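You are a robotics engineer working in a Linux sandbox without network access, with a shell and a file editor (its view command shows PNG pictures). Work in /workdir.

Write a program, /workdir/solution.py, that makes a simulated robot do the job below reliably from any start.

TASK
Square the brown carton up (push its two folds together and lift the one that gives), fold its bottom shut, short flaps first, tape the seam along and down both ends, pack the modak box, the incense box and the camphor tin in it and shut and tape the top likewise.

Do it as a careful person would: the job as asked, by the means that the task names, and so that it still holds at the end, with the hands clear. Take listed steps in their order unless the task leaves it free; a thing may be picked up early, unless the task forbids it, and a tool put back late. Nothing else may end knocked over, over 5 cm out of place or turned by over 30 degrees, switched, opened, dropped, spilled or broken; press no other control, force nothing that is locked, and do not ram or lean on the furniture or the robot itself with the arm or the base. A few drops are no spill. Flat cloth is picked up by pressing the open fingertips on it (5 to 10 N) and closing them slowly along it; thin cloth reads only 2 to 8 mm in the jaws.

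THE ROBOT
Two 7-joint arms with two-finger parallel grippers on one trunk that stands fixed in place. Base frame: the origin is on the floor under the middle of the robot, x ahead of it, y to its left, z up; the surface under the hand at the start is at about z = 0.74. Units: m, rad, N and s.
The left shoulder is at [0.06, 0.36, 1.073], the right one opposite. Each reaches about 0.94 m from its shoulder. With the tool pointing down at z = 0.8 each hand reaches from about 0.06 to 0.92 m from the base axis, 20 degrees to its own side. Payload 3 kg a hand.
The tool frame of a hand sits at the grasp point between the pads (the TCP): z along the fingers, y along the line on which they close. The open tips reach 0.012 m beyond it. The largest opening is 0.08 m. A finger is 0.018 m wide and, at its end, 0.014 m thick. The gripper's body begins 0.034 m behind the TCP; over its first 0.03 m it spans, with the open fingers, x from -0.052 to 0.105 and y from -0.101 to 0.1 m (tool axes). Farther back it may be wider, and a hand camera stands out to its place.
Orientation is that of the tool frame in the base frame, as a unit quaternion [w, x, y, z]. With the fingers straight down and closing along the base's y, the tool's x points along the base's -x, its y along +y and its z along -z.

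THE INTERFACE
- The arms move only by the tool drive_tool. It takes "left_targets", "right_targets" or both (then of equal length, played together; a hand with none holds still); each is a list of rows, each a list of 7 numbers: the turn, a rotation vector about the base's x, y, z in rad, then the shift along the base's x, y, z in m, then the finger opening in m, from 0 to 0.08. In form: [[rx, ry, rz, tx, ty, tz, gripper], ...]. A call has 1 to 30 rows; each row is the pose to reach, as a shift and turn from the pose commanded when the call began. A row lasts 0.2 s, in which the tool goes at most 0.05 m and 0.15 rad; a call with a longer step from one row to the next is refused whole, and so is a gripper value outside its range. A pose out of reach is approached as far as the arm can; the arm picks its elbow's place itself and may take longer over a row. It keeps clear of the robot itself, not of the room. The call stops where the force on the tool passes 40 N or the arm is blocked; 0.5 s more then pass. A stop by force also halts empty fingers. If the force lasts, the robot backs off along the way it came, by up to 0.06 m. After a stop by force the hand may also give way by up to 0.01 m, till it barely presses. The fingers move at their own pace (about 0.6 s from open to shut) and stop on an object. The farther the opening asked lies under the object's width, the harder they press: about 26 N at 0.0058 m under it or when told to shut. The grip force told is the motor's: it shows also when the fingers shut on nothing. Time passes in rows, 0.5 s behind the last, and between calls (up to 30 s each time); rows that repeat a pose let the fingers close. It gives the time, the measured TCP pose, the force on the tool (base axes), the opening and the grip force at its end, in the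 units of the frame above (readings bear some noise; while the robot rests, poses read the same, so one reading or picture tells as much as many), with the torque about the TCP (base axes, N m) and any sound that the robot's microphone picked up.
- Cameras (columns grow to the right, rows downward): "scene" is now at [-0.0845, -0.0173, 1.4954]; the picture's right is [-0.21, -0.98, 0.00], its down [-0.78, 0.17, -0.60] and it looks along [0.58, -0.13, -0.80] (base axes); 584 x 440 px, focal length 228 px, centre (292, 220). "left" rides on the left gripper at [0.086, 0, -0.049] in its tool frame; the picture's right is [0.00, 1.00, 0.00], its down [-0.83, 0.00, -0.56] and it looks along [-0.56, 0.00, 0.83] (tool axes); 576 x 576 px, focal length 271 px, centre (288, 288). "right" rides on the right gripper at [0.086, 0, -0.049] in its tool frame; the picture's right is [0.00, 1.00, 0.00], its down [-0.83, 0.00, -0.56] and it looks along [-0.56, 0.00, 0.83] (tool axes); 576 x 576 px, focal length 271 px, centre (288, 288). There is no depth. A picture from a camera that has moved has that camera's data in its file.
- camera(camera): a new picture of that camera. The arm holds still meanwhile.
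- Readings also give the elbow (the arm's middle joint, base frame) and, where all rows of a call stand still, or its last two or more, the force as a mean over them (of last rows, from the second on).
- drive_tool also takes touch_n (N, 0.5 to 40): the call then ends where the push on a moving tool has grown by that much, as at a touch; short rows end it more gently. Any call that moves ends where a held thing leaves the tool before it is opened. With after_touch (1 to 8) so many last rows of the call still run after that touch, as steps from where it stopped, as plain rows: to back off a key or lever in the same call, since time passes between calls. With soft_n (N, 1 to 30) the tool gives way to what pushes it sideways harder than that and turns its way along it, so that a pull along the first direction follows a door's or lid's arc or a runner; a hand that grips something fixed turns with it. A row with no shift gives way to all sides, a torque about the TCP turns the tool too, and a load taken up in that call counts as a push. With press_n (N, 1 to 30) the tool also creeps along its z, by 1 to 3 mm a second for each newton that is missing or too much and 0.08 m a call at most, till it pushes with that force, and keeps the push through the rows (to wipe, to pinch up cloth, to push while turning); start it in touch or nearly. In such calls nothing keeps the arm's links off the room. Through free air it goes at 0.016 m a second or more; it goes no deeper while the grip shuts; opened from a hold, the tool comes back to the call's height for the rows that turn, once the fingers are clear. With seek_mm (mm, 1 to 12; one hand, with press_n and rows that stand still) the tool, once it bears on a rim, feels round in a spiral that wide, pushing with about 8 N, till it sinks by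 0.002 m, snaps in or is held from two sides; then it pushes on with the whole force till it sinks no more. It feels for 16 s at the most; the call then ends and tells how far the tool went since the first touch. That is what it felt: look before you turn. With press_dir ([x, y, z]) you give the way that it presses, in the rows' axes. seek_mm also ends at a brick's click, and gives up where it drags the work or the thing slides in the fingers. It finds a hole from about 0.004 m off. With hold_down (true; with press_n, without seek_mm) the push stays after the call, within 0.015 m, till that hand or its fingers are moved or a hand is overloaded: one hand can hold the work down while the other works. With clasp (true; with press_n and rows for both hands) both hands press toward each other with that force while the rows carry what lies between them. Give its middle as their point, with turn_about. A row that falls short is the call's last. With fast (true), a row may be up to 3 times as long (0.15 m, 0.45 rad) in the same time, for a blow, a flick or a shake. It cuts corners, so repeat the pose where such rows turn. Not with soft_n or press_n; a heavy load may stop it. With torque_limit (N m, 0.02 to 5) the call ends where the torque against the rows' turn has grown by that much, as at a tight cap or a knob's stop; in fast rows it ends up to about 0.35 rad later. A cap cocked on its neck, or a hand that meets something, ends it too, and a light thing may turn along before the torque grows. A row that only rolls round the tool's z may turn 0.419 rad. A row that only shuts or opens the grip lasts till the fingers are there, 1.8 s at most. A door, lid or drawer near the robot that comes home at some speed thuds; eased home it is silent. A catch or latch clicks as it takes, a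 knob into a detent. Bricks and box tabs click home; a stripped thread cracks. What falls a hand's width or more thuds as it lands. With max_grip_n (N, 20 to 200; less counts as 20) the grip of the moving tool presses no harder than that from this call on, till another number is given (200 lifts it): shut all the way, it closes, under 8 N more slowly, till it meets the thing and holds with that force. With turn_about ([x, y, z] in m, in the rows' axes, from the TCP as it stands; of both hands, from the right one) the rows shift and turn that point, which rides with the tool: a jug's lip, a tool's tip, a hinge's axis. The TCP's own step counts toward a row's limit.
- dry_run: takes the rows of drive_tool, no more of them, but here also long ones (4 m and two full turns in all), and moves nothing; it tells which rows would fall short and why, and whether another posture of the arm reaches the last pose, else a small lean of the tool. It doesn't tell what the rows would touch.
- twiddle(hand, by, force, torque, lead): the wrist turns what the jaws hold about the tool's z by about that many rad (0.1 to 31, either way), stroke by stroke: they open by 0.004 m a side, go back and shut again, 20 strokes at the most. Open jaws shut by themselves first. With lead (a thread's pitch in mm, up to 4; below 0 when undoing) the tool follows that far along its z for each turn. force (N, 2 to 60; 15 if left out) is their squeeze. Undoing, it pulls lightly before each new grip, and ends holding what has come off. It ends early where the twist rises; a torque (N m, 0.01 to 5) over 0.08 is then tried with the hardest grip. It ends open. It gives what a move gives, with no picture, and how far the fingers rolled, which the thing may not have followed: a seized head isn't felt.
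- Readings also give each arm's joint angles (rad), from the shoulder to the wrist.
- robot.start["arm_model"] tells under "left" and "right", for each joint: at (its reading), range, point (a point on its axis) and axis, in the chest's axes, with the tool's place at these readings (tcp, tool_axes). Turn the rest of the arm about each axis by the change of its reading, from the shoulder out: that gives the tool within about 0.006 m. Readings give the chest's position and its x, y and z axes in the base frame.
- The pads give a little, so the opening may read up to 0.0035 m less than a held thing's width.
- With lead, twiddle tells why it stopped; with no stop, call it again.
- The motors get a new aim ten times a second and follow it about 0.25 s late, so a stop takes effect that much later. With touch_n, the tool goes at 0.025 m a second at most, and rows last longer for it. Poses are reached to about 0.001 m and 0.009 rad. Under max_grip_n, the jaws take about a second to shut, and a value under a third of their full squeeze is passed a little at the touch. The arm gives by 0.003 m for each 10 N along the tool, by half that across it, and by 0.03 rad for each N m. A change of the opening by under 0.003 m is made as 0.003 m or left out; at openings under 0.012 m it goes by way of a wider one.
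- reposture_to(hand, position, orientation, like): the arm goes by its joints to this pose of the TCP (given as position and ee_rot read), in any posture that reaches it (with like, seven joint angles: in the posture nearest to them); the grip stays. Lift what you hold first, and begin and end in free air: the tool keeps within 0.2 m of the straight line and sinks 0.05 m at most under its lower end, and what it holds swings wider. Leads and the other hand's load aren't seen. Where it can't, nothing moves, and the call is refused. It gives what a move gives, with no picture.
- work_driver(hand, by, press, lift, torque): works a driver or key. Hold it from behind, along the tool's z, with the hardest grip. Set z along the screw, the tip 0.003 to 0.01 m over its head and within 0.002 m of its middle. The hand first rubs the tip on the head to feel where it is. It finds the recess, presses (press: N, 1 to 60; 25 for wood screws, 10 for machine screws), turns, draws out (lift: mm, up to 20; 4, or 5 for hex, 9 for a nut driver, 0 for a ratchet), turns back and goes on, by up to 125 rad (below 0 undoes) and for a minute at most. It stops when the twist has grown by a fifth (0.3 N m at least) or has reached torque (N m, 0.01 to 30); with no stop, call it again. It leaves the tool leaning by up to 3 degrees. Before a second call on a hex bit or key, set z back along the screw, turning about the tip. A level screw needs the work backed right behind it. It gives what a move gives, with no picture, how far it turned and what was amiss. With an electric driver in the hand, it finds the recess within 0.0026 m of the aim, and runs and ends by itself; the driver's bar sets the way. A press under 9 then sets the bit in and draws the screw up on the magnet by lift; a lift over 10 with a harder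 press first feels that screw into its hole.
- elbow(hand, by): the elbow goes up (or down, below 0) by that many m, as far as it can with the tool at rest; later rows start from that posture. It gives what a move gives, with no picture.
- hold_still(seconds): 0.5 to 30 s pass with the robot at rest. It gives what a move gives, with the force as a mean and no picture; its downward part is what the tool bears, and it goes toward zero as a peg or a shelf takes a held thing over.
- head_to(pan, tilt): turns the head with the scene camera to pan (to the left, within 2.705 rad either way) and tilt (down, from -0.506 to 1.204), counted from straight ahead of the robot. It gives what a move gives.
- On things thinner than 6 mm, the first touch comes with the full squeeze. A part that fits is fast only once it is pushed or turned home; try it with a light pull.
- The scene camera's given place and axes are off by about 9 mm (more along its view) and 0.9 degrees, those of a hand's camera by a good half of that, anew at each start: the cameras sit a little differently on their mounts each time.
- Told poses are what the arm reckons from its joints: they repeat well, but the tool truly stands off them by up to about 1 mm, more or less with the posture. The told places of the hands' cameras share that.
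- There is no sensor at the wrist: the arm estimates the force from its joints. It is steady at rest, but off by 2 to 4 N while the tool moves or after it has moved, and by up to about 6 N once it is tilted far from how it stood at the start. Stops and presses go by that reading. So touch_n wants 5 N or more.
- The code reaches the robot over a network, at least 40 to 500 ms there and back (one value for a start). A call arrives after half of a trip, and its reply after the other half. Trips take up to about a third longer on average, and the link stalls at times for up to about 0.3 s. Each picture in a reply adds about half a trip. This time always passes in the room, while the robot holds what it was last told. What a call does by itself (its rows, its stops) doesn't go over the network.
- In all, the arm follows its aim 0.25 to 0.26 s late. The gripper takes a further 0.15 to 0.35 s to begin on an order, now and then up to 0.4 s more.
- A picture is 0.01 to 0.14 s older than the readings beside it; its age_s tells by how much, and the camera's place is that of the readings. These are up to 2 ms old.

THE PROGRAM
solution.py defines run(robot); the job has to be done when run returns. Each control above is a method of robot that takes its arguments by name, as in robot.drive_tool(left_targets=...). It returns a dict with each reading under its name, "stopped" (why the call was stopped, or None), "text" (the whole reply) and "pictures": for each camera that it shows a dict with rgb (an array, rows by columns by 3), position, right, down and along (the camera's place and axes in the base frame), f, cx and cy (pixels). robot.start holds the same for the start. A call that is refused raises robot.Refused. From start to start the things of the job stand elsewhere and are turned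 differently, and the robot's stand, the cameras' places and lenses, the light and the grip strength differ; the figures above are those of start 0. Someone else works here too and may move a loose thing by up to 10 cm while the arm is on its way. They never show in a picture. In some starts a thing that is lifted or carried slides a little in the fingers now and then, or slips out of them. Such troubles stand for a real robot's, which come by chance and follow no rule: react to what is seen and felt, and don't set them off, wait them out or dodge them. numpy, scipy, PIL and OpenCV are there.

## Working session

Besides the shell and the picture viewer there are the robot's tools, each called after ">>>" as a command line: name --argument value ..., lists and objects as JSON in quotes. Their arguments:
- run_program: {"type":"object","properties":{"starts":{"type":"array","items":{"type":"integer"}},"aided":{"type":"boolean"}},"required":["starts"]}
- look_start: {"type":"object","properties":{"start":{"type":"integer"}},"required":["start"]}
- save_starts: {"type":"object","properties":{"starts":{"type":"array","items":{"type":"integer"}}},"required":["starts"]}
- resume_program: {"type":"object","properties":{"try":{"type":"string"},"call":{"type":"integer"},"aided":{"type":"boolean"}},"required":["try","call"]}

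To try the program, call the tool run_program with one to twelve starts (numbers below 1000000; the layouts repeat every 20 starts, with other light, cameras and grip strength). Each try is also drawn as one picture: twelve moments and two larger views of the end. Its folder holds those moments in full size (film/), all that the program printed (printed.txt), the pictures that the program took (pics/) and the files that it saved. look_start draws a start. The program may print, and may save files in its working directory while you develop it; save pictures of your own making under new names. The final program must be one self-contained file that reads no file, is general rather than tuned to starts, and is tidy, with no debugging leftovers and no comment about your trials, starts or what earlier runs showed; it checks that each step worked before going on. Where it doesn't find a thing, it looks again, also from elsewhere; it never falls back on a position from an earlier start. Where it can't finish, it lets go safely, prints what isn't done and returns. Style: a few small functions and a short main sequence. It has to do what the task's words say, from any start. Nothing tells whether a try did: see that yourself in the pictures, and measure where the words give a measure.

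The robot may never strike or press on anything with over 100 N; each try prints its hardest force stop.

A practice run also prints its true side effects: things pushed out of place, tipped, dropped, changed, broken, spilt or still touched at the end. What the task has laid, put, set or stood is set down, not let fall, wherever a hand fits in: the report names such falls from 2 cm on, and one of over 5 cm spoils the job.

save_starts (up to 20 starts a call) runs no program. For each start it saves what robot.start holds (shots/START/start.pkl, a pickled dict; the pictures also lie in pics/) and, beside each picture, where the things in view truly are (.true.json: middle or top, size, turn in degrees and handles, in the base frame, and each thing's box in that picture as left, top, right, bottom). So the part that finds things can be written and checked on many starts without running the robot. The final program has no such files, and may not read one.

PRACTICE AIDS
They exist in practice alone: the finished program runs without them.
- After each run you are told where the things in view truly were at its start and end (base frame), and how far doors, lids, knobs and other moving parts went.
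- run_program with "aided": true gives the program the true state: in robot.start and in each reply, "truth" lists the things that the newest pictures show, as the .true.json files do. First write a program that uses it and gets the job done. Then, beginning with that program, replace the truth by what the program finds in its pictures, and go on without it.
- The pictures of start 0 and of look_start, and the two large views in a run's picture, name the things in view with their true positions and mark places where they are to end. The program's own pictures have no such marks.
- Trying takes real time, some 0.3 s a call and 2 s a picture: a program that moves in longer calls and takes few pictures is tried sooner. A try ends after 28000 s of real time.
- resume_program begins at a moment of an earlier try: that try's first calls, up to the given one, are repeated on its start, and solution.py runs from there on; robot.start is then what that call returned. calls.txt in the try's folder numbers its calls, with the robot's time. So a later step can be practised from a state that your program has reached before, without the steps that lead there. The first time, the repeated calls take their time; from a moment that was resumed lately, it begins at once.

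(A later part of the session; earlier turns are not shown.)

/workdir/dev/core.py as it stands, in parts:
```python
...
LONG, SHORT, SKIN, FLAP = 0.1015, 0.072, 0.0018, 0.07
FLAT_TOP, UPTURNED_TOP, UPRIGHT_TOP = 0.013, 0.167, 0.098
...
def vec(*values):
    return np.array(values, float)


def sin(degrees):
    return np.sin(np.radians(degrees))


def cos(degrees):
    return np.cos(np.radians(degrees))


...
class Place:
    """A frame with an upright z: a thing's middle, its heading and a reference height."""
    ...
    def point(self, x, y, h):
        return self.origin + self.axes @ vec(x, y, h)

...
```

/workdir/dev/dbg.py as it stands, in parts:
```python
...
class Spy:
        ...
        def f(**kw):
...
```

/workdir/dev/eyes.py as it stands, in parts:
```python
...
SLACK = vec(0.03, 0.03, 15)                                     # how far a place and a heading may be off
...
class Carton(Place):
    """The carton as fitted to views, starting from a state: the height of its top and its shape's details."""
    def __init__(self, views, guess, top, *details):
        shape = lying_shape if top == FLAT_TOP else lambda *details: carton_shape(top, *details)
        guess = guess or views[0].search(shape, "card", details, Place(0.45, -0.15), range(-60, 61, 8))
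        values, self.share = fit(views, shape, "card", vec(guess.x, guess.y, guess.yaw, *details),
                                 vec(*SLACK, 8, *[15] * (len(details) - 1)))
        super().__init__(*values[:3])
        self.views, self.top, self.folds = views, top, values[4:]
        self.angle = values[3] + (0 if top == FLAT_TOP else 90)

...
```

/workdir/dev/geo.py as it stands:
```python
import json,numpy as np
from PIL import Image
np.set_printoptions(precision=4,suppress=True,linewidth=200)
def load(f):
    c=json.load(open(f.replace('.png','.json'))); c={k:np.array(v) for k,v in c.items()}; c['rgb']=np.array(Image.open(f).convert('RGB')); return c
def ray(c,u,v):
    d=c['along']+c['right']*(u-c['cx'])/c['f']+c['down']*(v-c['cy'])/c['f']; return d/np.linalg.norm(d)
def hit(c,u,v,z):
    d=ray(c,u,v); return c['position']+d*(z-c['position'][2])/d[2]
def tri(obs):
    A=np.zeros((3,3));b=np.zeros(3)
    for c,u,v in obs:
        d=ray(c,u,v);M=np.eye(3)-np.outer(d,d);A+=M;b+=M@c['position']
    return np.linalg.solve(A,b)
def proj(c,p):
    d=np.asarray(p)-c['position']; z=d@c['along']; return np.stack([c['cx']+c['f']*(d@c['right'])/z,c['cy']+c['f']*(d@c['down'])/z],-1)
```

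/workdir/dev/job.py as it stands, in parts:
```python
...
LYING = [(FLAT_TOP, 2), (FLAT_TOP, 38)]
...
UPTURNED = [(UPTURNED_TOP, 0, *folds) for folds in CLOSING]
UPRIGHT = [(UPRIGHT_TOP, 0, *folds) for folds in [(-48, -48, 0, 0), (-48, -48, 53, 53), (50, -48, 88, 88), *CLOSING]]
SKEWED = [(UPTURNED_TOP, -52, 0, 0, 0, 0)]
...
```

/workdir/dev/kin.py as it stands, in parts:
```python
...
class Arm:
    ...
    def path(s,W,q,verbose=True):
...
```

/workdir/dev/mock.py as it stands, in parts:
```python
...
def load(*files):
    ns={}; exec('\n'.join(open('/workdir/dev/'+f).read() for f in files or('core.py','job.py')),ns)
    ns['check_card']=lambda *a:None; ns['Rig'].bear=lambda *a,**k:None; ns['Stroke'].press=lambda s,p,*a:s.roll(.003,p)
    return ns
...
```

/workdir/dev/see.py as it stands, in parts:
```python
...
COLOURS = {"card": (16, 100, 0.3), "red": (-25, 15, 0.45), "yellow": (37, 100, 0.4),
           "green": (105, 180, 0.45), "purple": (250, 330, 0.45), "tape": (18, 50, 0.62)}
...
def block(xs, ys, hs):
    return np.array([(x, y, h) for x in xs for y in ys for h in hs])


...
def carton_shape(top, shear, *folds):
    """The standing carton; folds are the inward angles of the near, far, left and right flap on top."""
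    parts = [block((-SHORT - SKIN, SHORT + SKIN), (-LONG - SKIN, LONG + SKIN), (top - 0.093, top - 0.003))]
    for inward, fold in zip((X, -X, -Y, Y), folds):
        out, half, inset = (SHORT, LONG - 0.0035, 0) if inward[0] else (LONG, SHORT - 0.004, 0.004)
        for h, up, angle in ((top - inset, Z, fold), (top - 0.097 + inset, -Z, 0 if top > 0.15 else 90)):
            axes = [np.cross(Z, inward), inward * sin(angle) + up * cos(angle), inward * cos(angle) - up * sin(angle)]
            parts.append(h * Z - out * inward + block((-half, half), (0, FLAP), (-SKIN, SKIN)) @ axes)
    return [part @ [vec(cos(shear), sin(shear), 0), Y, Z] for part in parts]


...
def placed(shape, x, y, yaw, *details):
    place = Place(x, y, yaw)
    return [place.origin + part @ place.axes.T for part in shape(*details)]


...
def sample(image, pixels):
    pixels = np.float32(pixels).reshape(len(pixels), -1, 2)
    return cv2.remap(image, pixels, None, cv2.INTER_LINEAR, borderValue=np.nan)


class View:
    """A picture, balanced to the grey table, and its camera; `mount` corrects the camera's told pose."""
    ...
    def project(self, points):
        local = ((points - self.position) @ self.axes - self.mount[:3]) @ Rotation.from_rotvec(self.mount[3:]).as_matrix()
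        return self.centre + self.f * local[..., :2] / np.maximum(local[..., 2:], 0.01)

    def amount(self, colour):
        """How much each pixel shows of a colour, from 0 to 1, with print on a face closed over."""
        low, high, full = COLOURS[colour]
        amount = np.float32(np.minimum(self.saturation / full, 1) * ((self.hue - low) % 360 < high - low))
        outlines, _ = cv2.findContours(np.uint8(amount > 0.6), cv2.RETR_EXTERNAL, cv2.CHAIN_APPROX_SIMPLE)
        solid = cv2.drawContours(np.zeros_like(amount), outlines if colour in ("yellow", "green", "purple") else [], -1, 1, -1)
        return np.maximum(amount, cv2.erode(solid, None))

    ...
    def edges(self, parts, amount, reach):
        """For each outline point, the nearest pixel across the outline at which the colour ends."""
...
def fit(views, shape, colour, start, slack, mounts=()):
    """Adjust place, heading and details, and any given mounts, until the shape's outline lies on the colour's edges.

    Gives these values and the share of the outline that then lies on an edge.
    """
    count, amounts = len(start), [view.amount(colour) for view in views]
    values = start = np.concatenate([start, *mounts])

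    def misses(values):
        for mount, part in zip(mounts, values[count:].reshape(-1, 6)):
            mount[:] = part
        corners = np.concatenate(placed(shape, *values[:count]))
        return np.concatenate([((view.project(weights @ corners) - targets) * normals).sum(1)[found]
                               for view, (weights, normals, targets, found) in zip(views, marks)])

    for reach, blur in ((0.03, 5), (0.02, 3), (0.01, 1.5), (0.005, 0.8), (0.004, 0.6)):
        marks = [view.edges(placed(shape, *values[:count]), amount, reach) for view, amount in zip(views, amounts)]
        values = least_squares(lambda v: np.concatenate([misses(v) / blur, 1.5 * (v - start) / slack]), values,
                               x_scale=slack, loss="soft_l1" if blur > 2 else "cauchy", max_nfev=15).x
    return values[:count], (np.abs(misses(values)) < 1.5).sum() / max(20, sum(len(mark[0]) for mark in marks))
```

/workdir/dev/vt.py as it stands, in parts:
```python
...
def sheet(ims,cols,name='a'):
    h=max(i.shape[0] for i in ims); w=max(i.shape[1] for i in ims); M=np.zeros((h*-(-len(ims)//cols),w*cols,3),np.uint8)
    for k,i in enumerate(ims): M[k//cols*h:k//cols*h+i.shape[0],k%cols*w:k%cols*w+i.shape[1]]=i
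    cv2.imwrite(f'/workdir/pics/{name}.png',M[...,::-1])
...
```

View /workdir/pics/a.png

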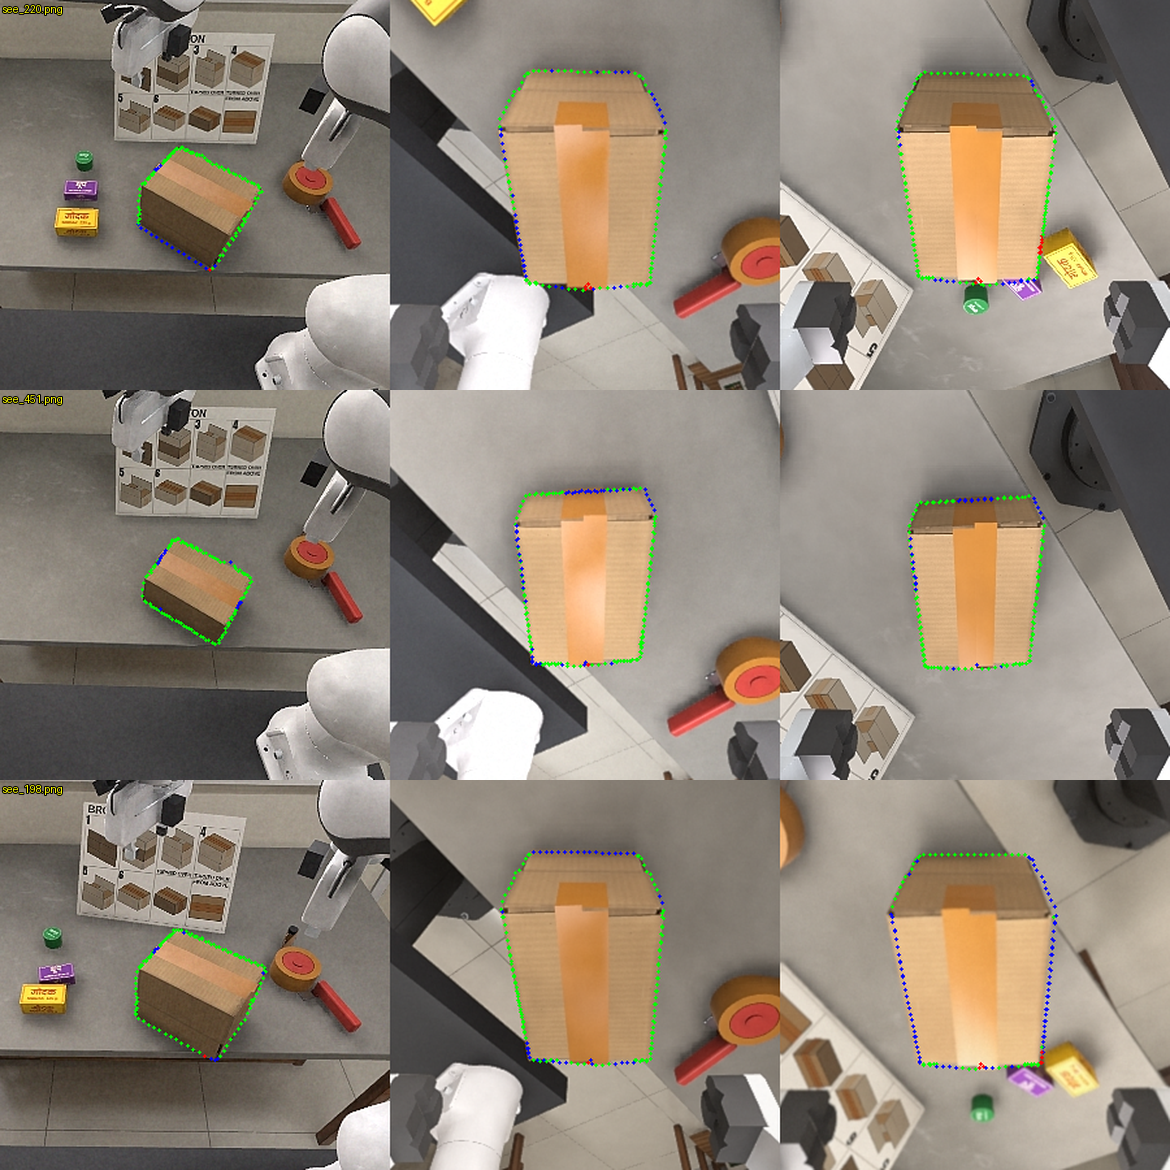

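```bash
cd /workdir/runs; f(){ grep -E "^  ( \.|!!) \[($2)\]" $1/log.txt | sed -E 's/\([0-9.,-]+\)//; s/ [bflr][bt]f=[-0-9]*//g; s/ +/ /g' | cut -c1-190; }; f 064_start35 '41[6-9]|42[0-9]|43[0-7]'; echo; f 064_start35 '18[1-9]|19[0-2]|20[0-5]' | cut -d' ' -f3,12-; echo; grep -E "^  ( \.|!!) \[(35[0-3]|37[0-7])\]" 064_start35/log.txt | cut -c1-190; echo; f 064_start20 '5[0-3]|6[7-9]|7[01]'
```

```text
 . [416] l [ 0.349 -0.21 0.854] F[-1. 2. 13.] T-0.16 w0.0797 r [0.512 0.018 0.967] F[-3. -1. -5.] T0.06 w0.0218 
 . [417] l [ 0.349 -0.21 0.854] F[-3. 1. 20.] T-0.12 w0.0797 r [0.512 0.018 0.967] F[-3. -1. -5.] T0.06 w0.0218 
 . [418] l [ 0.349 -0.21 0.854] F[-4. 1. 20.] T-0.12 w0.0797 r [ 0.499 -0.002 0.968] F[-2. 1. -5.] T-0.03 w0.0218 
 . [419] l [ 0.349 -0.21 0.854] F[-3. 1. 19.] T-0.14 w0.0797 r [ 0.492 -0.012 0.966] F[-4. 3. -5.] T0.84 w0.0218 rip
 . [420] l [ 0.349 -0.21 0.854] F[-3. 1. 19.] T-0.15 w0.0797 r [ 0.49 -0.014 1.024] F[-0. 3. -2.] T0.38 w0.0218 snap, rip, rip
 . [421] l [ 0.349 -0.21 0.854] F[-3. 0. 20.] T-0.12 w0.0797 r [ 0.486 -0.019 1.037] F[-2. -1. -5.] T0.12 w0.0218 
 . [422] l [ 0.349 -0.21 0.854] F[-2. 1. 20.] T-0.14 w0.0797 r [ 0.486 -0.019 1.03 ] F[-3. -1. -3.] T-0.05 w0.0218 
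 . [423] l [ 0.349 -0.21 0.854] F[-2. 1. 20.] T-0.16 w0.0797 r [ 0.486 -0.018 1.03 ] F[-2. 2. 3.] T-0.21 w0.0218 
 . [424] l [ 0.349 -0.21 0.854] F[-2. 1. 19.] T-0.14 w0.0797 r [ 0.487 -0.018 1.029] F[-1. 4. 7.] T-0.37 w0.0218 
 . [425] l [ 0.349 -0.21 0.854] F[-2. 1. 19.] T-0.16 w0.0797 r [ 0.473 -0.038 1.028] F[-4. 1. 4.] T-0.80 w0.0218 rip
 . [426] l [ 0.348 -0.21 0.877] F[ 2. 1. -0.] T-0.04 w0.0800 r [ 0.474 -0.038 1.028] F[-4. 1. 4.] T-0.81 w0.0218 
 . [427] l [ 0.32 -0.151 0.855] F[ 1. -0. 13.] T-0.04 w0.0800 r [ 0.473 -0.038 1.028] F[-2. -2. 4.] T-0.79 w0.0218 
 . [428] l [ 0.32 -0.151 0.855] F[ 0. -0. 18.] T-0.03 w0.0800 r [ 0.473 -0.038 1.028] F[-1. -0. 5.] T-0.81 w0.0218 
 . [429] l [ 0.32 -0.151 0.855] F[-1. 0. 18.] T-0.03 w0.0800 r [ 0.342 -0.227 1.023] F[-3. 1. 3.] T0.94 w0.0218 rip, rip, rip
 . [430] l [ 0.32 -0.151 0.854] F[-0. 0. 18.] T0.01 w0.0800 r [ 0.321 -0.255 1.006] F[-2. -2. 5.] T0.96 w0.0218 rip
 . [431] l [ 0.32 -0.151 0.854] F[-0. -0. 18.] T0.01 w0.0800 r [ 0.258 -0.345 1.006] F[-1. 1. 1.] T0.99 w0.0218 rip, rip
 . [432] l [ 0.32 -0.151 0.855] F[-0. -0. 18.] T0.03 w0.0800 r [ 0.245 -0.364 0.99 ] F[-3. -1. -6.] T-0.14 w0.0218 
 . [433] l [ 0.32 -0.151 0.855] F[-0. 0. 18.] T-0.01 w0.0800 r [ 0.25 -0.358 0.99 ] F[-2. -6. -3.] T-0.89 w0.0218 rip
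 . [434] l [ 0.32 -0.151 0.855] F[-1. 1. 18.] T-0.00 w0.0800 r [ 0.25 -0.358 0.941] F[-2. -7. -5.] T-0.63 w0.0218 rip, snap, rip
 . [435] l [ 0.32 -0.151 0.854] F[ 1. 3. 17.] T-0.02 w0.0800 r [ 0.272 -0.328 0.967] F[ -1. -14. 6.] T-1.16 w0.0221 snap
 . [436] l [ 0.32 -0.151 0.855] F[-0. 3. 18.] T-0.06 w0.0800 r [ 0.26 -0.344 0.986] F[-2. -1. -5.] T-0.06 w0.0218 
 . [437] l [ 0.32 -0.151 0.855] F[ 0. 2. 18.] T0.00 w0.0800 r [ 0.278 -0.318 1.133] F[-3. -1. -5.] T-0.17 w0.0218 

[181] T-0.31 w0.0797 r [ 0.5 -0.003 1.036] F[-2. 0. -5.] T0.04 w0.0218 
[182] T-0.28 w0.0797 r [ 0.492 -0.013 1.034] F[-1. 4. -5.] T0.64 w0.0218 
[183] T-0.28 w0.0797 r [ 0.491 -0.015 1.035] F[-4. 5. -4.] T0.92 w0.0218 
[184] T-0.29 w0.0797 r [ 0.49 -0.017 1.093] F[-2. 3. -2.] T0.37 w0.0218 rip, rip
[185] T-0.28 w0.0797 r [ 0.485 -0.022 1.107] F[-2. -1. -3.] T0.02 w0.0218 
[186] 19.] T-0.31 w0.0797 r [ 0.486 -0.022 1.099] F[-4. 0. -4.] T0.01 w0.0218 
[187] T-0.32 w0.0797 r [ 0.485 -0.022 1.098] F[-3. 0. 2.] T-0.35 w0.0218 
[188] T-0.28 w0.0797 r [ 0.486 -0.022 1.097] F[-2. 3. 6.] T-0.71 w0.0218 
[189] T-0.27 w0.0797 r [ 0.485 -0.022 1.098] F[-2. 1. 2.] T-0.39 w0.0218 
[190] T-0.27 w0.0797 r [ 0.485 -0.021 1.097] F[-2. 1. 7.] T-0.43 w0.0218 
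[191] T-0.30 w0.0797 r [ 0.486 -0.021 1.097] F[-3. 3. 8.] T-0.63 w0.0218 
[192] T-0.30 w0.0797 r [ 0.473 -0.04 1.097] F[-3. 1. 7.] T-0.77 w0.0218 rip
[200] T0.12 w0.0800 r [ 0.241 -0.365 1.057] F[-2. -0. -5.] T-0.19 w0.0218 
[201] 19.] T0.13 w0.0800 r [ 0.246 -0.358 1.058] F[-3. -4. -5.] T-0.66 w0.0218 
[202] 19.] T0.08 w0.0800 r [ 0.247 -0.357 1.058] F[-3. -5. -5.] T-0.83 w0.0218 rip
[203] T0.14 w0.0800 r [ 0.247 -0.357 1.01 ] F[-5. -7. -5.] T-0.77 w0.0218 rip
[204] 20.] T-0.03 w0.0800 r [ 0.269 -0.326 1.034] F[ -2. -13. 4.] T-1.00 w0.0221 snap
[205] T-0.02 w0.0800 r [ 0.258 -0.342 1.055] F[-3. 1. -4.] T-0.15 w0.0218 

   . [350] l [ 0.436 -0.06   0.862] F[5. 1. 5.] T0.15 w0.0026 r [ 0.433 -0.173  0.879] F[-3.  0.  5.] T0.15 w0.0794 (0.460,-0.158,0.790,-1) bbf=90 btf=62 fbf=90 ftf=- 
   . [351] l [ 0.435 -0.06   0.861] F[1. 1. 1.] T0.19 w0.0134 r [ 0.433 -0.173  0.879] F[-1. -0.  4.] T0.19 w0.0794 (0.460,-0.158,0.790,-1) bbf=90 btf=62 fbf=90 ftf=- 
   . [352] l [ 0.437 -0.02   0.862] F[1. 3. 2.] T0.02 w0.0134 r [ 0.433 -0.173  0.879] F[-1. -1.  4.] T0.20 w0.0794 (0.460,-0.158,0.790,-1) bbf=90 btf=62 fbf=90 ftf=- 
  !! [353] l [ 0.437 -0.02   0.862] F[1. 1. 1.] T0.20 w0.0134 r [ 0.43  -0.172  0.855] F[-1. -1.  5.] T0.14 w0.0794 (0.458,-0.158,0.790,-0) bbf=90 btf=89 fbf=90 ftf=- stopped in row 3 (right
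   . [370] l [ 0.44  -0.07   0.862] F[3. 2. 5.] T0.26 w0.0032 r [ 0.5   -0.159  0.849] F[-2.  1.  0.] T-0.03 w0.0794 (0.465,-0.159,0.790,-1) btf=62 fbf=90 ftf=-48 lbf= 
   . [371] l [ 0.44  -0.07   0.862] F[3. 2. 4.] T0.24 w0.0032 r [ 0.436 -0.183  0.879] F[-3. -1.  2.] T0.16 w0.0794 (0.465,-0.159,0.790,-1) btf=62 fbf=90 ftf=-48 lbf= 
   . [372] l [ 0.44  -0.07   0.862] F[2. 2. 2.] T0.13 w0.0141 r [ 0.436 -0.183  0.879] F[-2. -1.  1.] T0.11 w0.0794 (0.465,-0.159,0.790,-1) btf=62 fbf=90 ftf=-48 lbf= 
   . [373] l [ 0.44  -0.03   0.862] F[ 1.  1. -0.] T0.00 w0.0141 r [ 0.436 -0.183  0.878] F[-2. -0.  2.] T0.12 w0.0794 (0.465,-0.159,0.790,-1) btf=63 fbf=90 ftf=-48 lbf= 
   . [374] l [ 0.44  -0.03   0.862] F[1. 2. 0.] T0.01 w0.0141 r [ 0.433 -0.182  0.854] F[-1.  0. 10.] T-0.06 w0.0794 (0.463,-0.159,0.790,-0) btf=90 fbf=90 ftf=-48 lbf= 
   . [375] l [ 0.44  -0.03   0.862] F[1. 2. 0.] T0.01 w0.0141 r [ 0.433 -0.182  0.854] F[ 0.  1. 16.] T-0.14 w0.0794 (0.463,-0.159,0.790,-0) btf=90 fbf=90 ftf=-48 lbf= 
   . [376] l [ 0.579 -0.001  0.869] F[2. 3. 2.] T-0.11 w0.0000 r [ 0.433 -0.182  0.854] F[-1.  1. 18.] T-0.21 w0.0794 (0.463,-0.159,0.790,-0) btf=90 fbf=90 ftf=-48 lbf= 
   . [377] l [ 0.502 -0.076  0.85 ] F[2. 1. 9.] T-0.02 w0.0000 r [ 0.433 -0.182  0.854] F[-0.  0. 17.] T-0.15 w0.0794 (0.463,-0.159,0.790,-0) btf=90 fbf=90 ftf=90 lbf=9 

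 . [50] l [ 0.462 -0.09 0.755] F[0. 0. 1.] T-0.00 w0.0497 r [ 0.458 -0.473 0.754] F[0. 0. 2.] T0.13 w0.0499 
 . [51] l [ 0.463 -0.103 0.754] F[ 0. 11. 5.] T-0.08 w0.0497 r [ 0.457 -0.459 0.754] F[ -1. -14. 0.] T0.28 w0.0499 
 . [52] l [ 0.465 -0.103 0.753] F[-0. 25. 8.] T-0.01 w0.0497 r [ 0.457 -0.459 0.755] F[ -1. -24. -0.] T0.14 w0.0499 
 !! [53] l [ 0.465 -0.131 0.754] F[-3. 4. 2.] T0.03 w0.0497 r [ 0.459 -0.473 0.85 ] F[ 1. -4. 0.] T0.19 w0.0499 stopped in row 26 (left hand): the force on the tool passed its limit at 42 N 
 . [67] l [ 0.47 -0.095 0.755] F[-0. -0. 2.] T-0.09 w0.0497 r [ 0.456 -0.476 0.754] F[ 1. -1. 1.] T0.28 w0.0499 rw=7 
 . [68] l [ 0.471 -0.108 0.754] F[-1. 10. 4.] T0.02 w0.0499 r [ 0.456 -0.463 0.755] F[ -0. -13. 0.] T0.35 w0.0499 rw=8 
 . [69] l [ 0.471 -0.108 0.754] F[-2. 22. 7.] T0.03 w0.0499 r [ 0.456 -0.463 0.756] F[ -1. -26. 2.] T0.41 w0.0499 rw=8 
 . [70] l [ 0.467 -0.175 0.766] F[0. 4. 1.] T0.11 w0.0499 r [ 0.456 -0.467 0.861] F[-0. -3. -1.] T0.26 w0.0499 rw=64 
 . [71] l [ 0.466 -0.231 0.777] F[0. 2. 0.] T0.17 w0.0497 r [ 0.456 -0.467 0.877] F[-1. -1. 1.] T-0.07 w0.0499 rw=94 
```

```bash
cd /workdir/runs/064_start35; ls pics/*.png | tail -8 | tr '\n' ' '; python3 - <<'EOT'
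import cv2,glob,numpy as np
F=sorted(glob.glob('pics/*.png')); a=[cv2.imread(f) for f in F[-2:]]; f=cv2.imread('film.png'); print(f.shape)
top=np.hstack([cv2.resize(i[190:290,205:365],None,fx=4,fy=4,interpolation=cv2.INTER_CUBIC) for i in a])
h=f.shape[0]; b=f[int(h*.55):]; b=cv2.resize(b,(top.shape[1],int(b.shape[0]*top.shape[1]/b.shape[1])))
cv2.imwrite('/workdir/pics/a.png',np.vstack([top,b]))
EOT
```

```text
pics/447_right.png pics/490_scene.png pics/491_left.png pics/492_right.png pics/496_scene.png pics/497_scene.png pics/498_left.png pics/499_right.png (1000, 1280, 3)
```

View /workdir/pics/a.png

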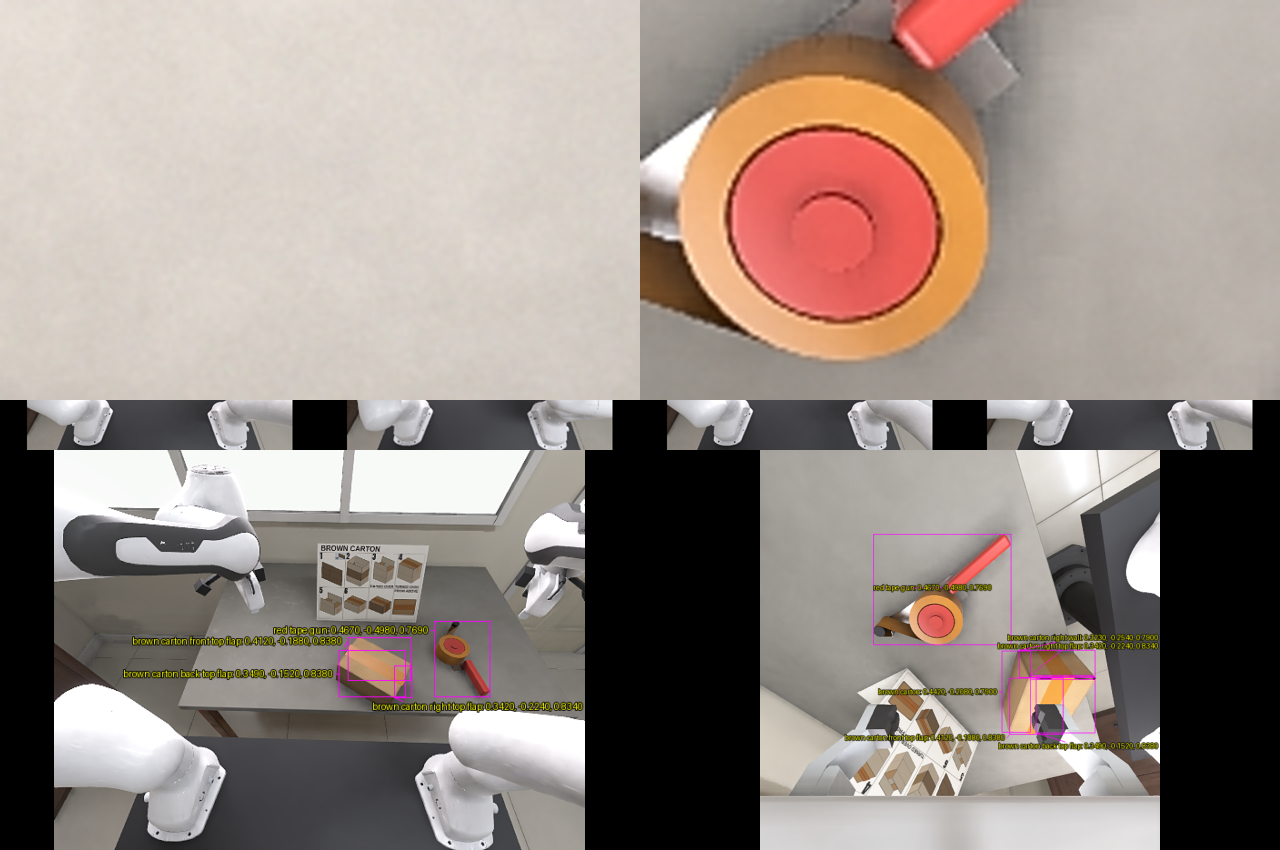

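```bash
cd /workdir/runs/064_start35; python3 - <<'EOT'
import cv2,glob,numpy as np,json,sys
sys.path.insert(0,'/workdir/dev')
from vt import *
ims=[]
for f,side in(('491_left',1),('492_right',-1),('499_right',-1),('498_left',1)):
    p=load(f'pics/{f}.png'); v=View(p,np.zeros(6)); B=Place(.381,-.170,-34.5)
    g=np.array([[B.point(x,side*.1035,h) for x in np.arange(-.09,.09,.0006)] for h in np.arange(.12,-.02,-.0006)])
    ims.append(cv2.remap(p['rgb'],np.float32(v.project(g)),None,cv2.INTER_CUBIC))
sheet(ims,4)
EOT
```

```text
(no output)
```

View /workdir/pics/a.png

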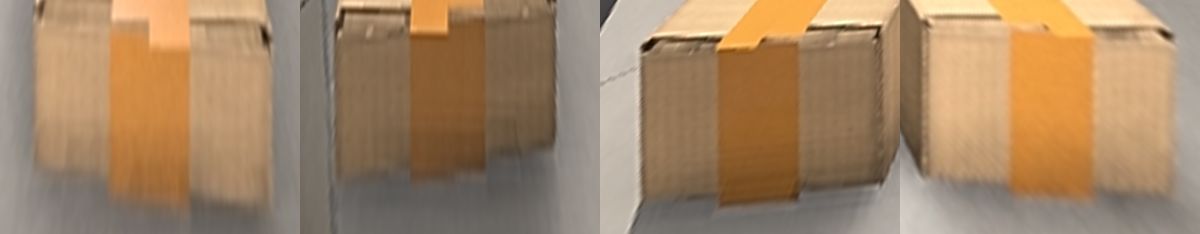

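```bash
cd /workdir/dev; cat > rp.py <<'EOT'
# replay of carton looks
from vt import *
import os,re
exec(open('/workdir/dev/eyes.py').read()); exec(open('/workdir/dev/job.py').read())
def looks(run):
    d=f'/workdir/runs/{run}/'; calls=[int(l.split()[0]) for l in open(d+'calls.txt') if l.strip().endswith('camera')]
    P=[f for f in sorted(glob.glob(d+'pics/*.png')) if '/000_' not in f]; P=dict(zip(calls[-len(P):],P))
    for f in sorted(glob.glob(d+'see_*.json')):
        n=int(f[-8:-5]); J=json.load(open(f)); V=[]
        for k,m in zip((n-2,n-1,n),J['mounts']): p=load(P[k]); v=View(p,vec(*m)); v.rgb=p['rgb']; V.append(v)
        T={}
        for k in(n-2,n-1,n):
            for g in glob.glob(d+f'truth_{k:03d}_*.json'): T.update(json.load(open(g)))
        yield n,J,V,T
def true_state(T):
    g=lambda n:T.get('brown carton '+n,{}); W={k:vec(*g(k+' wall')['centre']) for k in('left','right') if g(k+' wall')}
    if len(W)<2: return None
    c=(W['left']+W['right'])/2; d=W['left']-W['right']; a=g('right wall')['now']
    if c[2]<.788: return None
    up=c[2]<.82; e='top' if up else 'bottom'; F=[g(f'{k} {e} flap').get('now',88) for k in(('back','front') if up else('front','back'))+('left','right')]
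    return c[0],c[1],np.degrees(np.arctan2(d[1],d[0]))%180-90,UPRIGHT_TOP if up else UPTURNED_TOP,(90-a if up else a-90),*F
ALL=lambda pat:[os.path.basename(r) for r in sorted(glob.glob('/workdir/runs/'+pat))]
EOT
cat > rp1.py <<'EOT'
from rp import *
import vt,rp
D=[(r,n,V,true_state(T)) for r in ALL('064*') for n,J,V,T in looks(r) if true_state(T)]
print(len(D))
# free the model's dimensions at the true states
def shape(d,top,shear,*folds):
    S,L,tw,bw,fl,fs,hl,hs,il,is_,bl,bs=d
    parts=[block((-S,S),(-L,L),(top-bw,top-tw))]
    for inward,fold in zip((X,-X,-Y,Y),folds):
        out,half,inset,F,B=(S-SKIN,hl,il,fl,bl) if inward[0] else (L-SKIN,hs,is_,fs,bs)
        for h,up,angle,f in((top-inset,Z,fold,F),(top-0.097+inset,-Z,0 if top>.15 else 90,B)):
            axes=[np.cross(Z,inward),inward*sin(angle)+up*cos(angle),inward*cos(angle)-up*sin(angle)]
            parts.append(h*Z-out*inward+block((-half,half),(0,f),(-SKIN,SKIN))@axes)
    return [p@[vec(cos(shear),sin(shear),0),Y,Z] for p in parts]
for full in(.3,.45):
  COLOURS['card']=(16,100,full)
  d=d0=vec(SHORT+SKIN,LONG+SKIN,.003,.093,.07,.07,LONG-.0035,SHORT-.004,0,.004,.07,.07)
  I=[(v,v.amount('card'),t) for r,n,V,t in D[::2] for v in V[1:] if abs(t[4])<10]
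  pl=lambda d,t:placed(lambda *a:shape(d,*a),*t)
  def res(d): return np.concatenate([((v.project(w@np.concatenate(pl(d,t)))-tg)*nn).sum(1)[f] for (v,a,t),(w,nn,tg,f) in zip(I,K)])
  for reach in(.008,.006):
    K=[v.edges(pl(d,t),a,reach) for v,a,t in I]; r0=res(d)
    d=least_squares(lambda d:np.concatenate([res(d),(d-d0)/.001]),d,x_scale=.003,loss='soft_l1',max_nfev=5).x; r=res(d)
    print(full,(d*1e3).round(1),np.median(r0).round(2),[(np.abs(x)<k).mean().round(2) for x in(r0,r) for k in(1.5,2.5)],np.mean(np.concatenate([k[3] for k in K])).round(2))
print((d0*1e3).round(1))
EOT
time python3 rp1.py
```

```text
40
0.3 [ 73.8 102.4   2.   99.3  71.1  68.9  96.6  68.   -0.5   2.   69.8  75.1] -0.09 [np.float64(0.72), np.float64(0.91), np.float64(0.75), np.float64(0.92)] 0.95
0.3 [ 73.8 101.2   1.2 104.   71.1  69.4  96.6  68.6  -0.5   1.5  70.2  78.8] 0.08 [np.float64(0.76), np.float64(0.93), np.float64(0.76), np.float64(0.93)] 0.94
0.45 [ 73.6 102.2   2.2  98.9  71.3  69.1  96.6  67.8  -0.4   2.2  69.7  75.1] -0.0 [np.float64(0.72), np.float64(0.91), np.float64(0.75), np.float64(0.91)] 0.94
0.45 [ 73.7 101.1   1.3 103.2  71.2  69.3  96.5  68.2  -0.5   1.5  70.2  78.2] 0.06 [np.float64(0.76), np.float64(0.93), np.float64(0.76), np.float64(0.93)] 0.93
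[ 73.8 103.3   3.   93.   70.   70.   98.   68.    0.    4.   70.   70. ]
real	0m8.014s
user	0m7.950s
sys	0m0.804s
```

```bash
cd /workdir/dev; python3 - <<'EOT'
s=open('see.py').read()
s=s.replace("parts = [block((-SHORT - SKIN, SHORT + SKIN), (-LONG - SKIN, LONG + SKIN), (top - 0.093, top - 0.003))]","parts = [block((-SHORT - SKIN, SHORT + SKIN), (-LONG - 0.001, LONG + 0.001), (top - 0.098, top - 0.002))]")
s=s.replace("(SHORT, LONG - 0.0035, 0) if inward[0] else (LONG, SHORT - 0.004, 0.004)","(SHORT, LONG - 0.004, 0) if inward[0] else (LONG, SHORT - 0.004, 0.003)")
s=s.replace("< 1.5).sum()","< 2.5).sum()")
open('see.py','w').write(s)
s=open('eyes.py').read()
s=s.replace("vec(*SLACK, 8, *[15] * (len(details) - 1)))","vec(*SLACK, *[6] * len(details)))")
open('eyes.py','w').write(s)
EOT
cat > rp2.py <<'EOT'
from rp import *
ST=LYING+SKEWED+UPTURNED+UPRIGHT
def contrast(c,v,pts):
    ch=np.dstack([v.saturation*cos(v.hue),v.saturation*sin(v.hue)])
    g=lambda x:sample(ch,v.project(np.array([[c.point(x,y,h)] for y,h in pts])))[:,0]
    side=(g(-.045)+g(.045))/2; return np.minimum(*[np.linalg.norm(g(x)-side,axis=1) for x in(-.012,.012)])
for r in sys.argv[1:]:
  for n,J,V,T in looks(r):
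    t=true_state(T)
    if not t: continue
    k=int(np.argmin([np.abs(vec(*s[1:])-t[4:]).sum()+1e4*abs(s[0]-t[3]) if len(s)>2 else 1e9 for s in ST])); g=Place(*J['place'])
    C={i:Carton(V,g,*s) for i,s in enumerate(ST) if i>=2 and (s[0]==t[3] or k in(7,11) and i in(7,11))}; c=C[k]
    o=sorted([(round(100*C[i].share),i) for i in C if i!=k])[-2:]
    top=[(y,c.top) for y in np.linspace(-.08,.08,7)]; a=np.maximum(*[contrast(c,v,top) for v in V[1:]])
    e=[contrast(c,v,[(s*.103,c.top-d) for d in(.015,.025,.035,.045)]) for v,s in zip(V[1:],(1,-1))]
    print(r[-2:],n,k,'%.0f'%(100*c.share),o,'e %.0f %.0f %.1f'%((c.x-t[0])*1e3,(c.y-t[1])*1e3,c.yaw-t[2]),'a%.0f'%(c.angle-90-t[4]),(c.folds-t[5:]).round(0).astype(int),'tape %.2f %.2f'%(a.min(),np.median(a)),*([np.int32(x*100) for x in e] if k in(7,15) else []))
EOT
python3 rp2.py 064_start35 064_start26 064_start32 064_start20
```

```text
35 80 2 91 [(41, 6), (59, 3)] e 1 -0 -0.1 a1 [-2 -1 -1 -2] tape 0.04 0.11
35 94 3 96 [(75, 4), (82, 2)] e 0 1 -0.1 a-0 [ 0  0  1 -1] tape 0.01 0.06
35 105 4 89 [(64, 5), (87, 3)] e 1 1 -0.5 a-0 [ 0  0 -1 -1] tape 0.03 0.10
35 127 6 93 [(81, 5), (89, 7)] e 0 1 -0.3 a0 [ 1  0  0 -1] tape 0.02 0.05
35 139 6 97 [(97, 5), (97, 7)] e 1 0 -0.4 a-0 [ 0  1 -8 -6] tape 0.01 0.02
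35 162 6 97 [(89, 7), (97, 5)] e 1 -0 -0.4 a-0 [ 0  1  0 -7] tape 0.01 0.02
35 220 7 94 [(84, 11), (94, 6)] e 2 1 -0.3 a-0 [ -9  -6 -10   0] tape 0.13 0.24 [32 32 31 31] [24 24 21 22]
35 232 7 88 [(84, 6), (84, 11)] e 0 1 -0.7 a0 [-8 -4 -8 -2] tape 0.35 0.35 [30 29 28 28] [26 26 25 24]
35 250 11 91 [(74, 14), (86, 7)] e 1 0 -0.1 a-0 [-1  1  2  0] tape 0.00 0.02
35 261 8 90 [(59, 10), (77, 9)] e 0 -0 -0.5 a-0 [-2 -4  1  0] tape 0.00 0.01
35 285 8 94 [(63, 10), (78, 9)] e 0 -0 -0.5 a-0 [-2 -3  1  0] tape 0.00 0.23
35 309 8 94 [(63, 10), (78, 9)] e -0 0 -0.5 a-0 [-2 -3  1  0] tape 0.00 0.15
35 333 8 93 [(58, 10), (77, 9)] e -0 0 -0.5 a-0 [-1 -4  1  0] tape 0.00 0.52
35 344 9 95 [(82, 11), (95, 12)] e 0 -0 -0.5 a-1 [-2 -3  1  1] tape 0.01 0.08
35 364 10 95 [(95, 12), (95, 13)] e 0 -0 -0.8 a-0 [ 1 -2  5  1] tape 0.00 0.01
35 387 14 97 [(95, 12), (97, 13)] e 0 1 -0.8 a0 [  1   1 -10  -8] tape 0.01 0.03
35 400 14 97 [(96, 12), (97, 13)] e 1 0 -0.7 a0 [ 1  1 -8 -8] tape 0.00 0.03
35 451 15 94 [(82, 13), (94, 14)] e 1 0 -0.4 a0 [ -7  -7   0 -10] tape 0.12 0.25 [29 29 28 28] [24 23 22 22]
26 80 2 92 [(42, 3), (42, 4)] e 1 0 0.1 a1 [-2 -1  0 -1] tape 0.02 0.09
26 94 3 84 [(70, 5), (74, 4)] e 2 1 -0.2 a-0 [-2  2  2  0] tape 0.01 0.08
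26 105 4 87 [(49, 5), (82, 3)] e 1 1 -0.2 a-1 [-1  0 -2 -1] tape 0.02 0.05
26 116 4 85 [(56, 5), (84, 3)] e 1 1 -0.1 a-1 [-1  0 -4 -3] tape 0.02 0.08
26 138 6 84 [(78, 5), (80, 7)] e 1 1 -0.5 a-0 [ 2  0  0 -1] tape 0.02 0.05
26 151 6 92 [(81, 5), (87, 7)] e 3 1 -0.4 a-0 [ 0  1 -3 -5] tape 0.01 0.02
32 81 2 74 [(32, 6), (34, 3)] e 0 1 -0.2 a1 [-6 -4 -1 -5] tape 0.06 0.10
32 95 3 76 [(59, 4), (59, 5)] e 1 2 -0.5 a-1 [ 1 -1  2 -1] tape 0.01 0.06
32 106 4 75 [(61, 5), (71, 3)] e 1 1 -0.9 a-1 [-3 -2 -1 -1] tape 0.01 0.09
32 128 6 73 [(68, 5), (84, 7)] e 2 2 -1.0 a1 [-2  4  0  0] tape 0.04 0.06
32 141 6 79 [(73, 4), (80, 5)] e -0 2 -1.5 a1 [ 1 -1 -4 -5] tape 0.01 0.03
32 198 7 81 [(82, 6), (82, 11)] e 0 2 -0.4 a-1 [-2 -6  1 -2] tape 0.17 0.23 [34 34 32 32] [21 21 19 19]
20 97 2 88 [(39, 4), (45, 3)] e 0 2 -0.3 a1 [-3 -3  1 -3] tape 0.05 0.09
20 111 3 91 [(55, 5), (70, 4)] e 1 1 -0.0 a-0 [ 0  2  2 -1] tape 0.01 0.11
20 122 4 87 [(63, 5), (82, 3)] e 1 1 -0.4 a-0 [ 0  0 -1  0] tape 0.02 0.06
20 145 6 92 [(77, 5), (79, 7)] e 1 1 -0.1 a0 [0 2 0 0] tape 0.01 0.04
20 159 6 97 [(96, 4), (97, 5)] e 1 0 -0.4 a1 [ 0  1 -8 -8] tape 0.01 0.02
20 212 7 96 [(91, 11), (96, 6)] e 0 -0 -0.1 a1 [-6 -6 -7 -9] tape 0.17 0.25 [33 33 32 32] [22 23 20 20]
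20 225 7 88 [(84, 6), (85, 11)] e 0 2 -0.1 a0 [-7 -6 -8 -7] tape 0.35 0.35 [30 28 28 27] [27 25 24 21]
20 238 7 89 [(81, 6), (84, 11)] e 0 2 -0.4 a0 [-7 -5 -8 -7] tape 0.35 0.36 [31 28 29 27] [24 24 24 22]
20 256 11 91 [(73, 12), (87, 7)] e 2 1 0.1 a-1 [-1  1  2  1] tape 0.01 0.04
20 267 8 94 [(59, 10), (81, 9)] e 0 -0 -0.3 a-1 [-2 -2  1  1] tape 0.00 0.01
```

```bash
cd /workdir/dev; cat > rp3.py <<'EOT'
from rp import *
R={0:[],1:[]}
for r in sys.argv[1:]:
  for n,J,V,T in looks(r):
    t=true_state(T)
    if not t or abs(t[4])>10: continue
    c=Place(*t[:3]); o=[]
    for h in ([t[3]] if t[5]>10 and t[5]<80 or t[5]<-10 else [.098,.167]):
      for mode in(0,1):
        A=[]
        for v in V:
            ch=np.dstack([v.saturation*cos(v.hue),v.saturation*sin(v.hue)]) if mode==0 else v.saturation
            g=lambda x:sample(ch,v.project(np.array([[c.point(x,y,h)] for y in np.linspace(-.08,.08,7)])))[:,0]
            A.append(np.min([np.linalg.norm(g(x)-g(4*x),axis=1) if mode==0 else g(x)-g(4*x) for x in(-.012,.012)],0))
        o+=[np.max(A[1:],0).min(),np.max(A,0).min(),np.sort(np.max(A[1:],0))[1]]
      R[int(t[5]>80)].append((h==t[3],*o[-6:]))
for k in R:
    a=np.array(R[k]); print(k,len(a),'min',a.min(0).round(2),'max',a.max(0).round(2))
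print(np.array(R[1]).round(2))
EOT
python3 rp3.py 064_start35 064_start26 064_start32 064_start20; grep card7 ../runs/064*/log.txt | cut -c1-220
```

```text
0 40 min [ 0.    0.    0.01  0.   -0.16 -0.16 -0.1 ] max [1.   0.03 0.04 0.04 0.02 0.02 0.03]
1 14 min [ 0.    0.05  0.06  0.08 -0.01 -0.01  0.07] max [1.   0.34 0.34 0.35 0.34 0.34 0.35]
[[ 0.    0.2   0.2   0.24  0.2   0.2   0.24]
 [ 1.    0.14  0.14  0.18  0.14  0.14  0.18]
 [ 0.    0.32  0.32  0.34  0.32  0.32  0.34]
 [ 1.    0.34  0.34  0.34  0.34  0.34  0.34]
 [ 1.    0.11  0.11  0.18  0.11  0.11  0.17]
 [ 0.    0.05  0.06  0.08 -0.01 -0.01  0.07]
 [ 0.    0.14  0.14  0.22  0.14  0.14  0.21]
 [ 1.    0.17  0.17  0.19  0.16  0.16  0.19]
 [ 0.    0.18  0.18  0.22  0.18  0.18  0.22]
 [ 1.    0.18  0.18  0.21  0.17  0.17  0.21]
 [ 0.    0.33  0.33  0.34  0.33  0.33  0.34]
 [ 1.    0.34  0.34  0.34  0.34  0.34  0.34]
 [ 0.    0.33  0.33  0.33  0.33  0.33  0.33]
 [ 1.    0.34  0.34  0.35  0.34  0.34  0.35]]
../runs/064_start20/log.txt:  see 19 card7 0.467 -0.287 -32.6 q0.82  [ 1.1 -6.4 17.3 -0.4 -0.8 -0.2] [1.  5.6 8.8 0.3 0.3 0.6] [-3.4 -1.2  2.  -0.2  0.5 -0.2]
../runs/064_start26/log.txt:  see 19 card7 0.384 -0.177 -1.8 q0.83  [ 1.2 -8.2 -2.9 -0.9  0.4  0.5] [ 2.   6.1  3.3  0.2 -0.2  0.3] [-1.8 -0.   1.1 -0.4  0.3  0.1]
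../runs/064_start32/log.txt:  see 19 card7 0.555 -0.112 -6.9 q0.82  [-3.  -2.2 18.4 -0.3  0.8  0.6] [ 5.5  2.4 -8.   0.9 -0.6  1.1] [ 2.2 -3.1 -3.1  0.1 -0.7  1.4]
../runs/064_start35/log.txt:  see 19 card7 0.459 -0.199 -0.5 q0.89  [  1.4 -23.9  -8.2  -0.2   0.6   0.7] [ 0.2  1.8  0.4  0.4 -0.2  0.6] [ -4.2   2.  -18.1   0.2   0.1   0.5]
```

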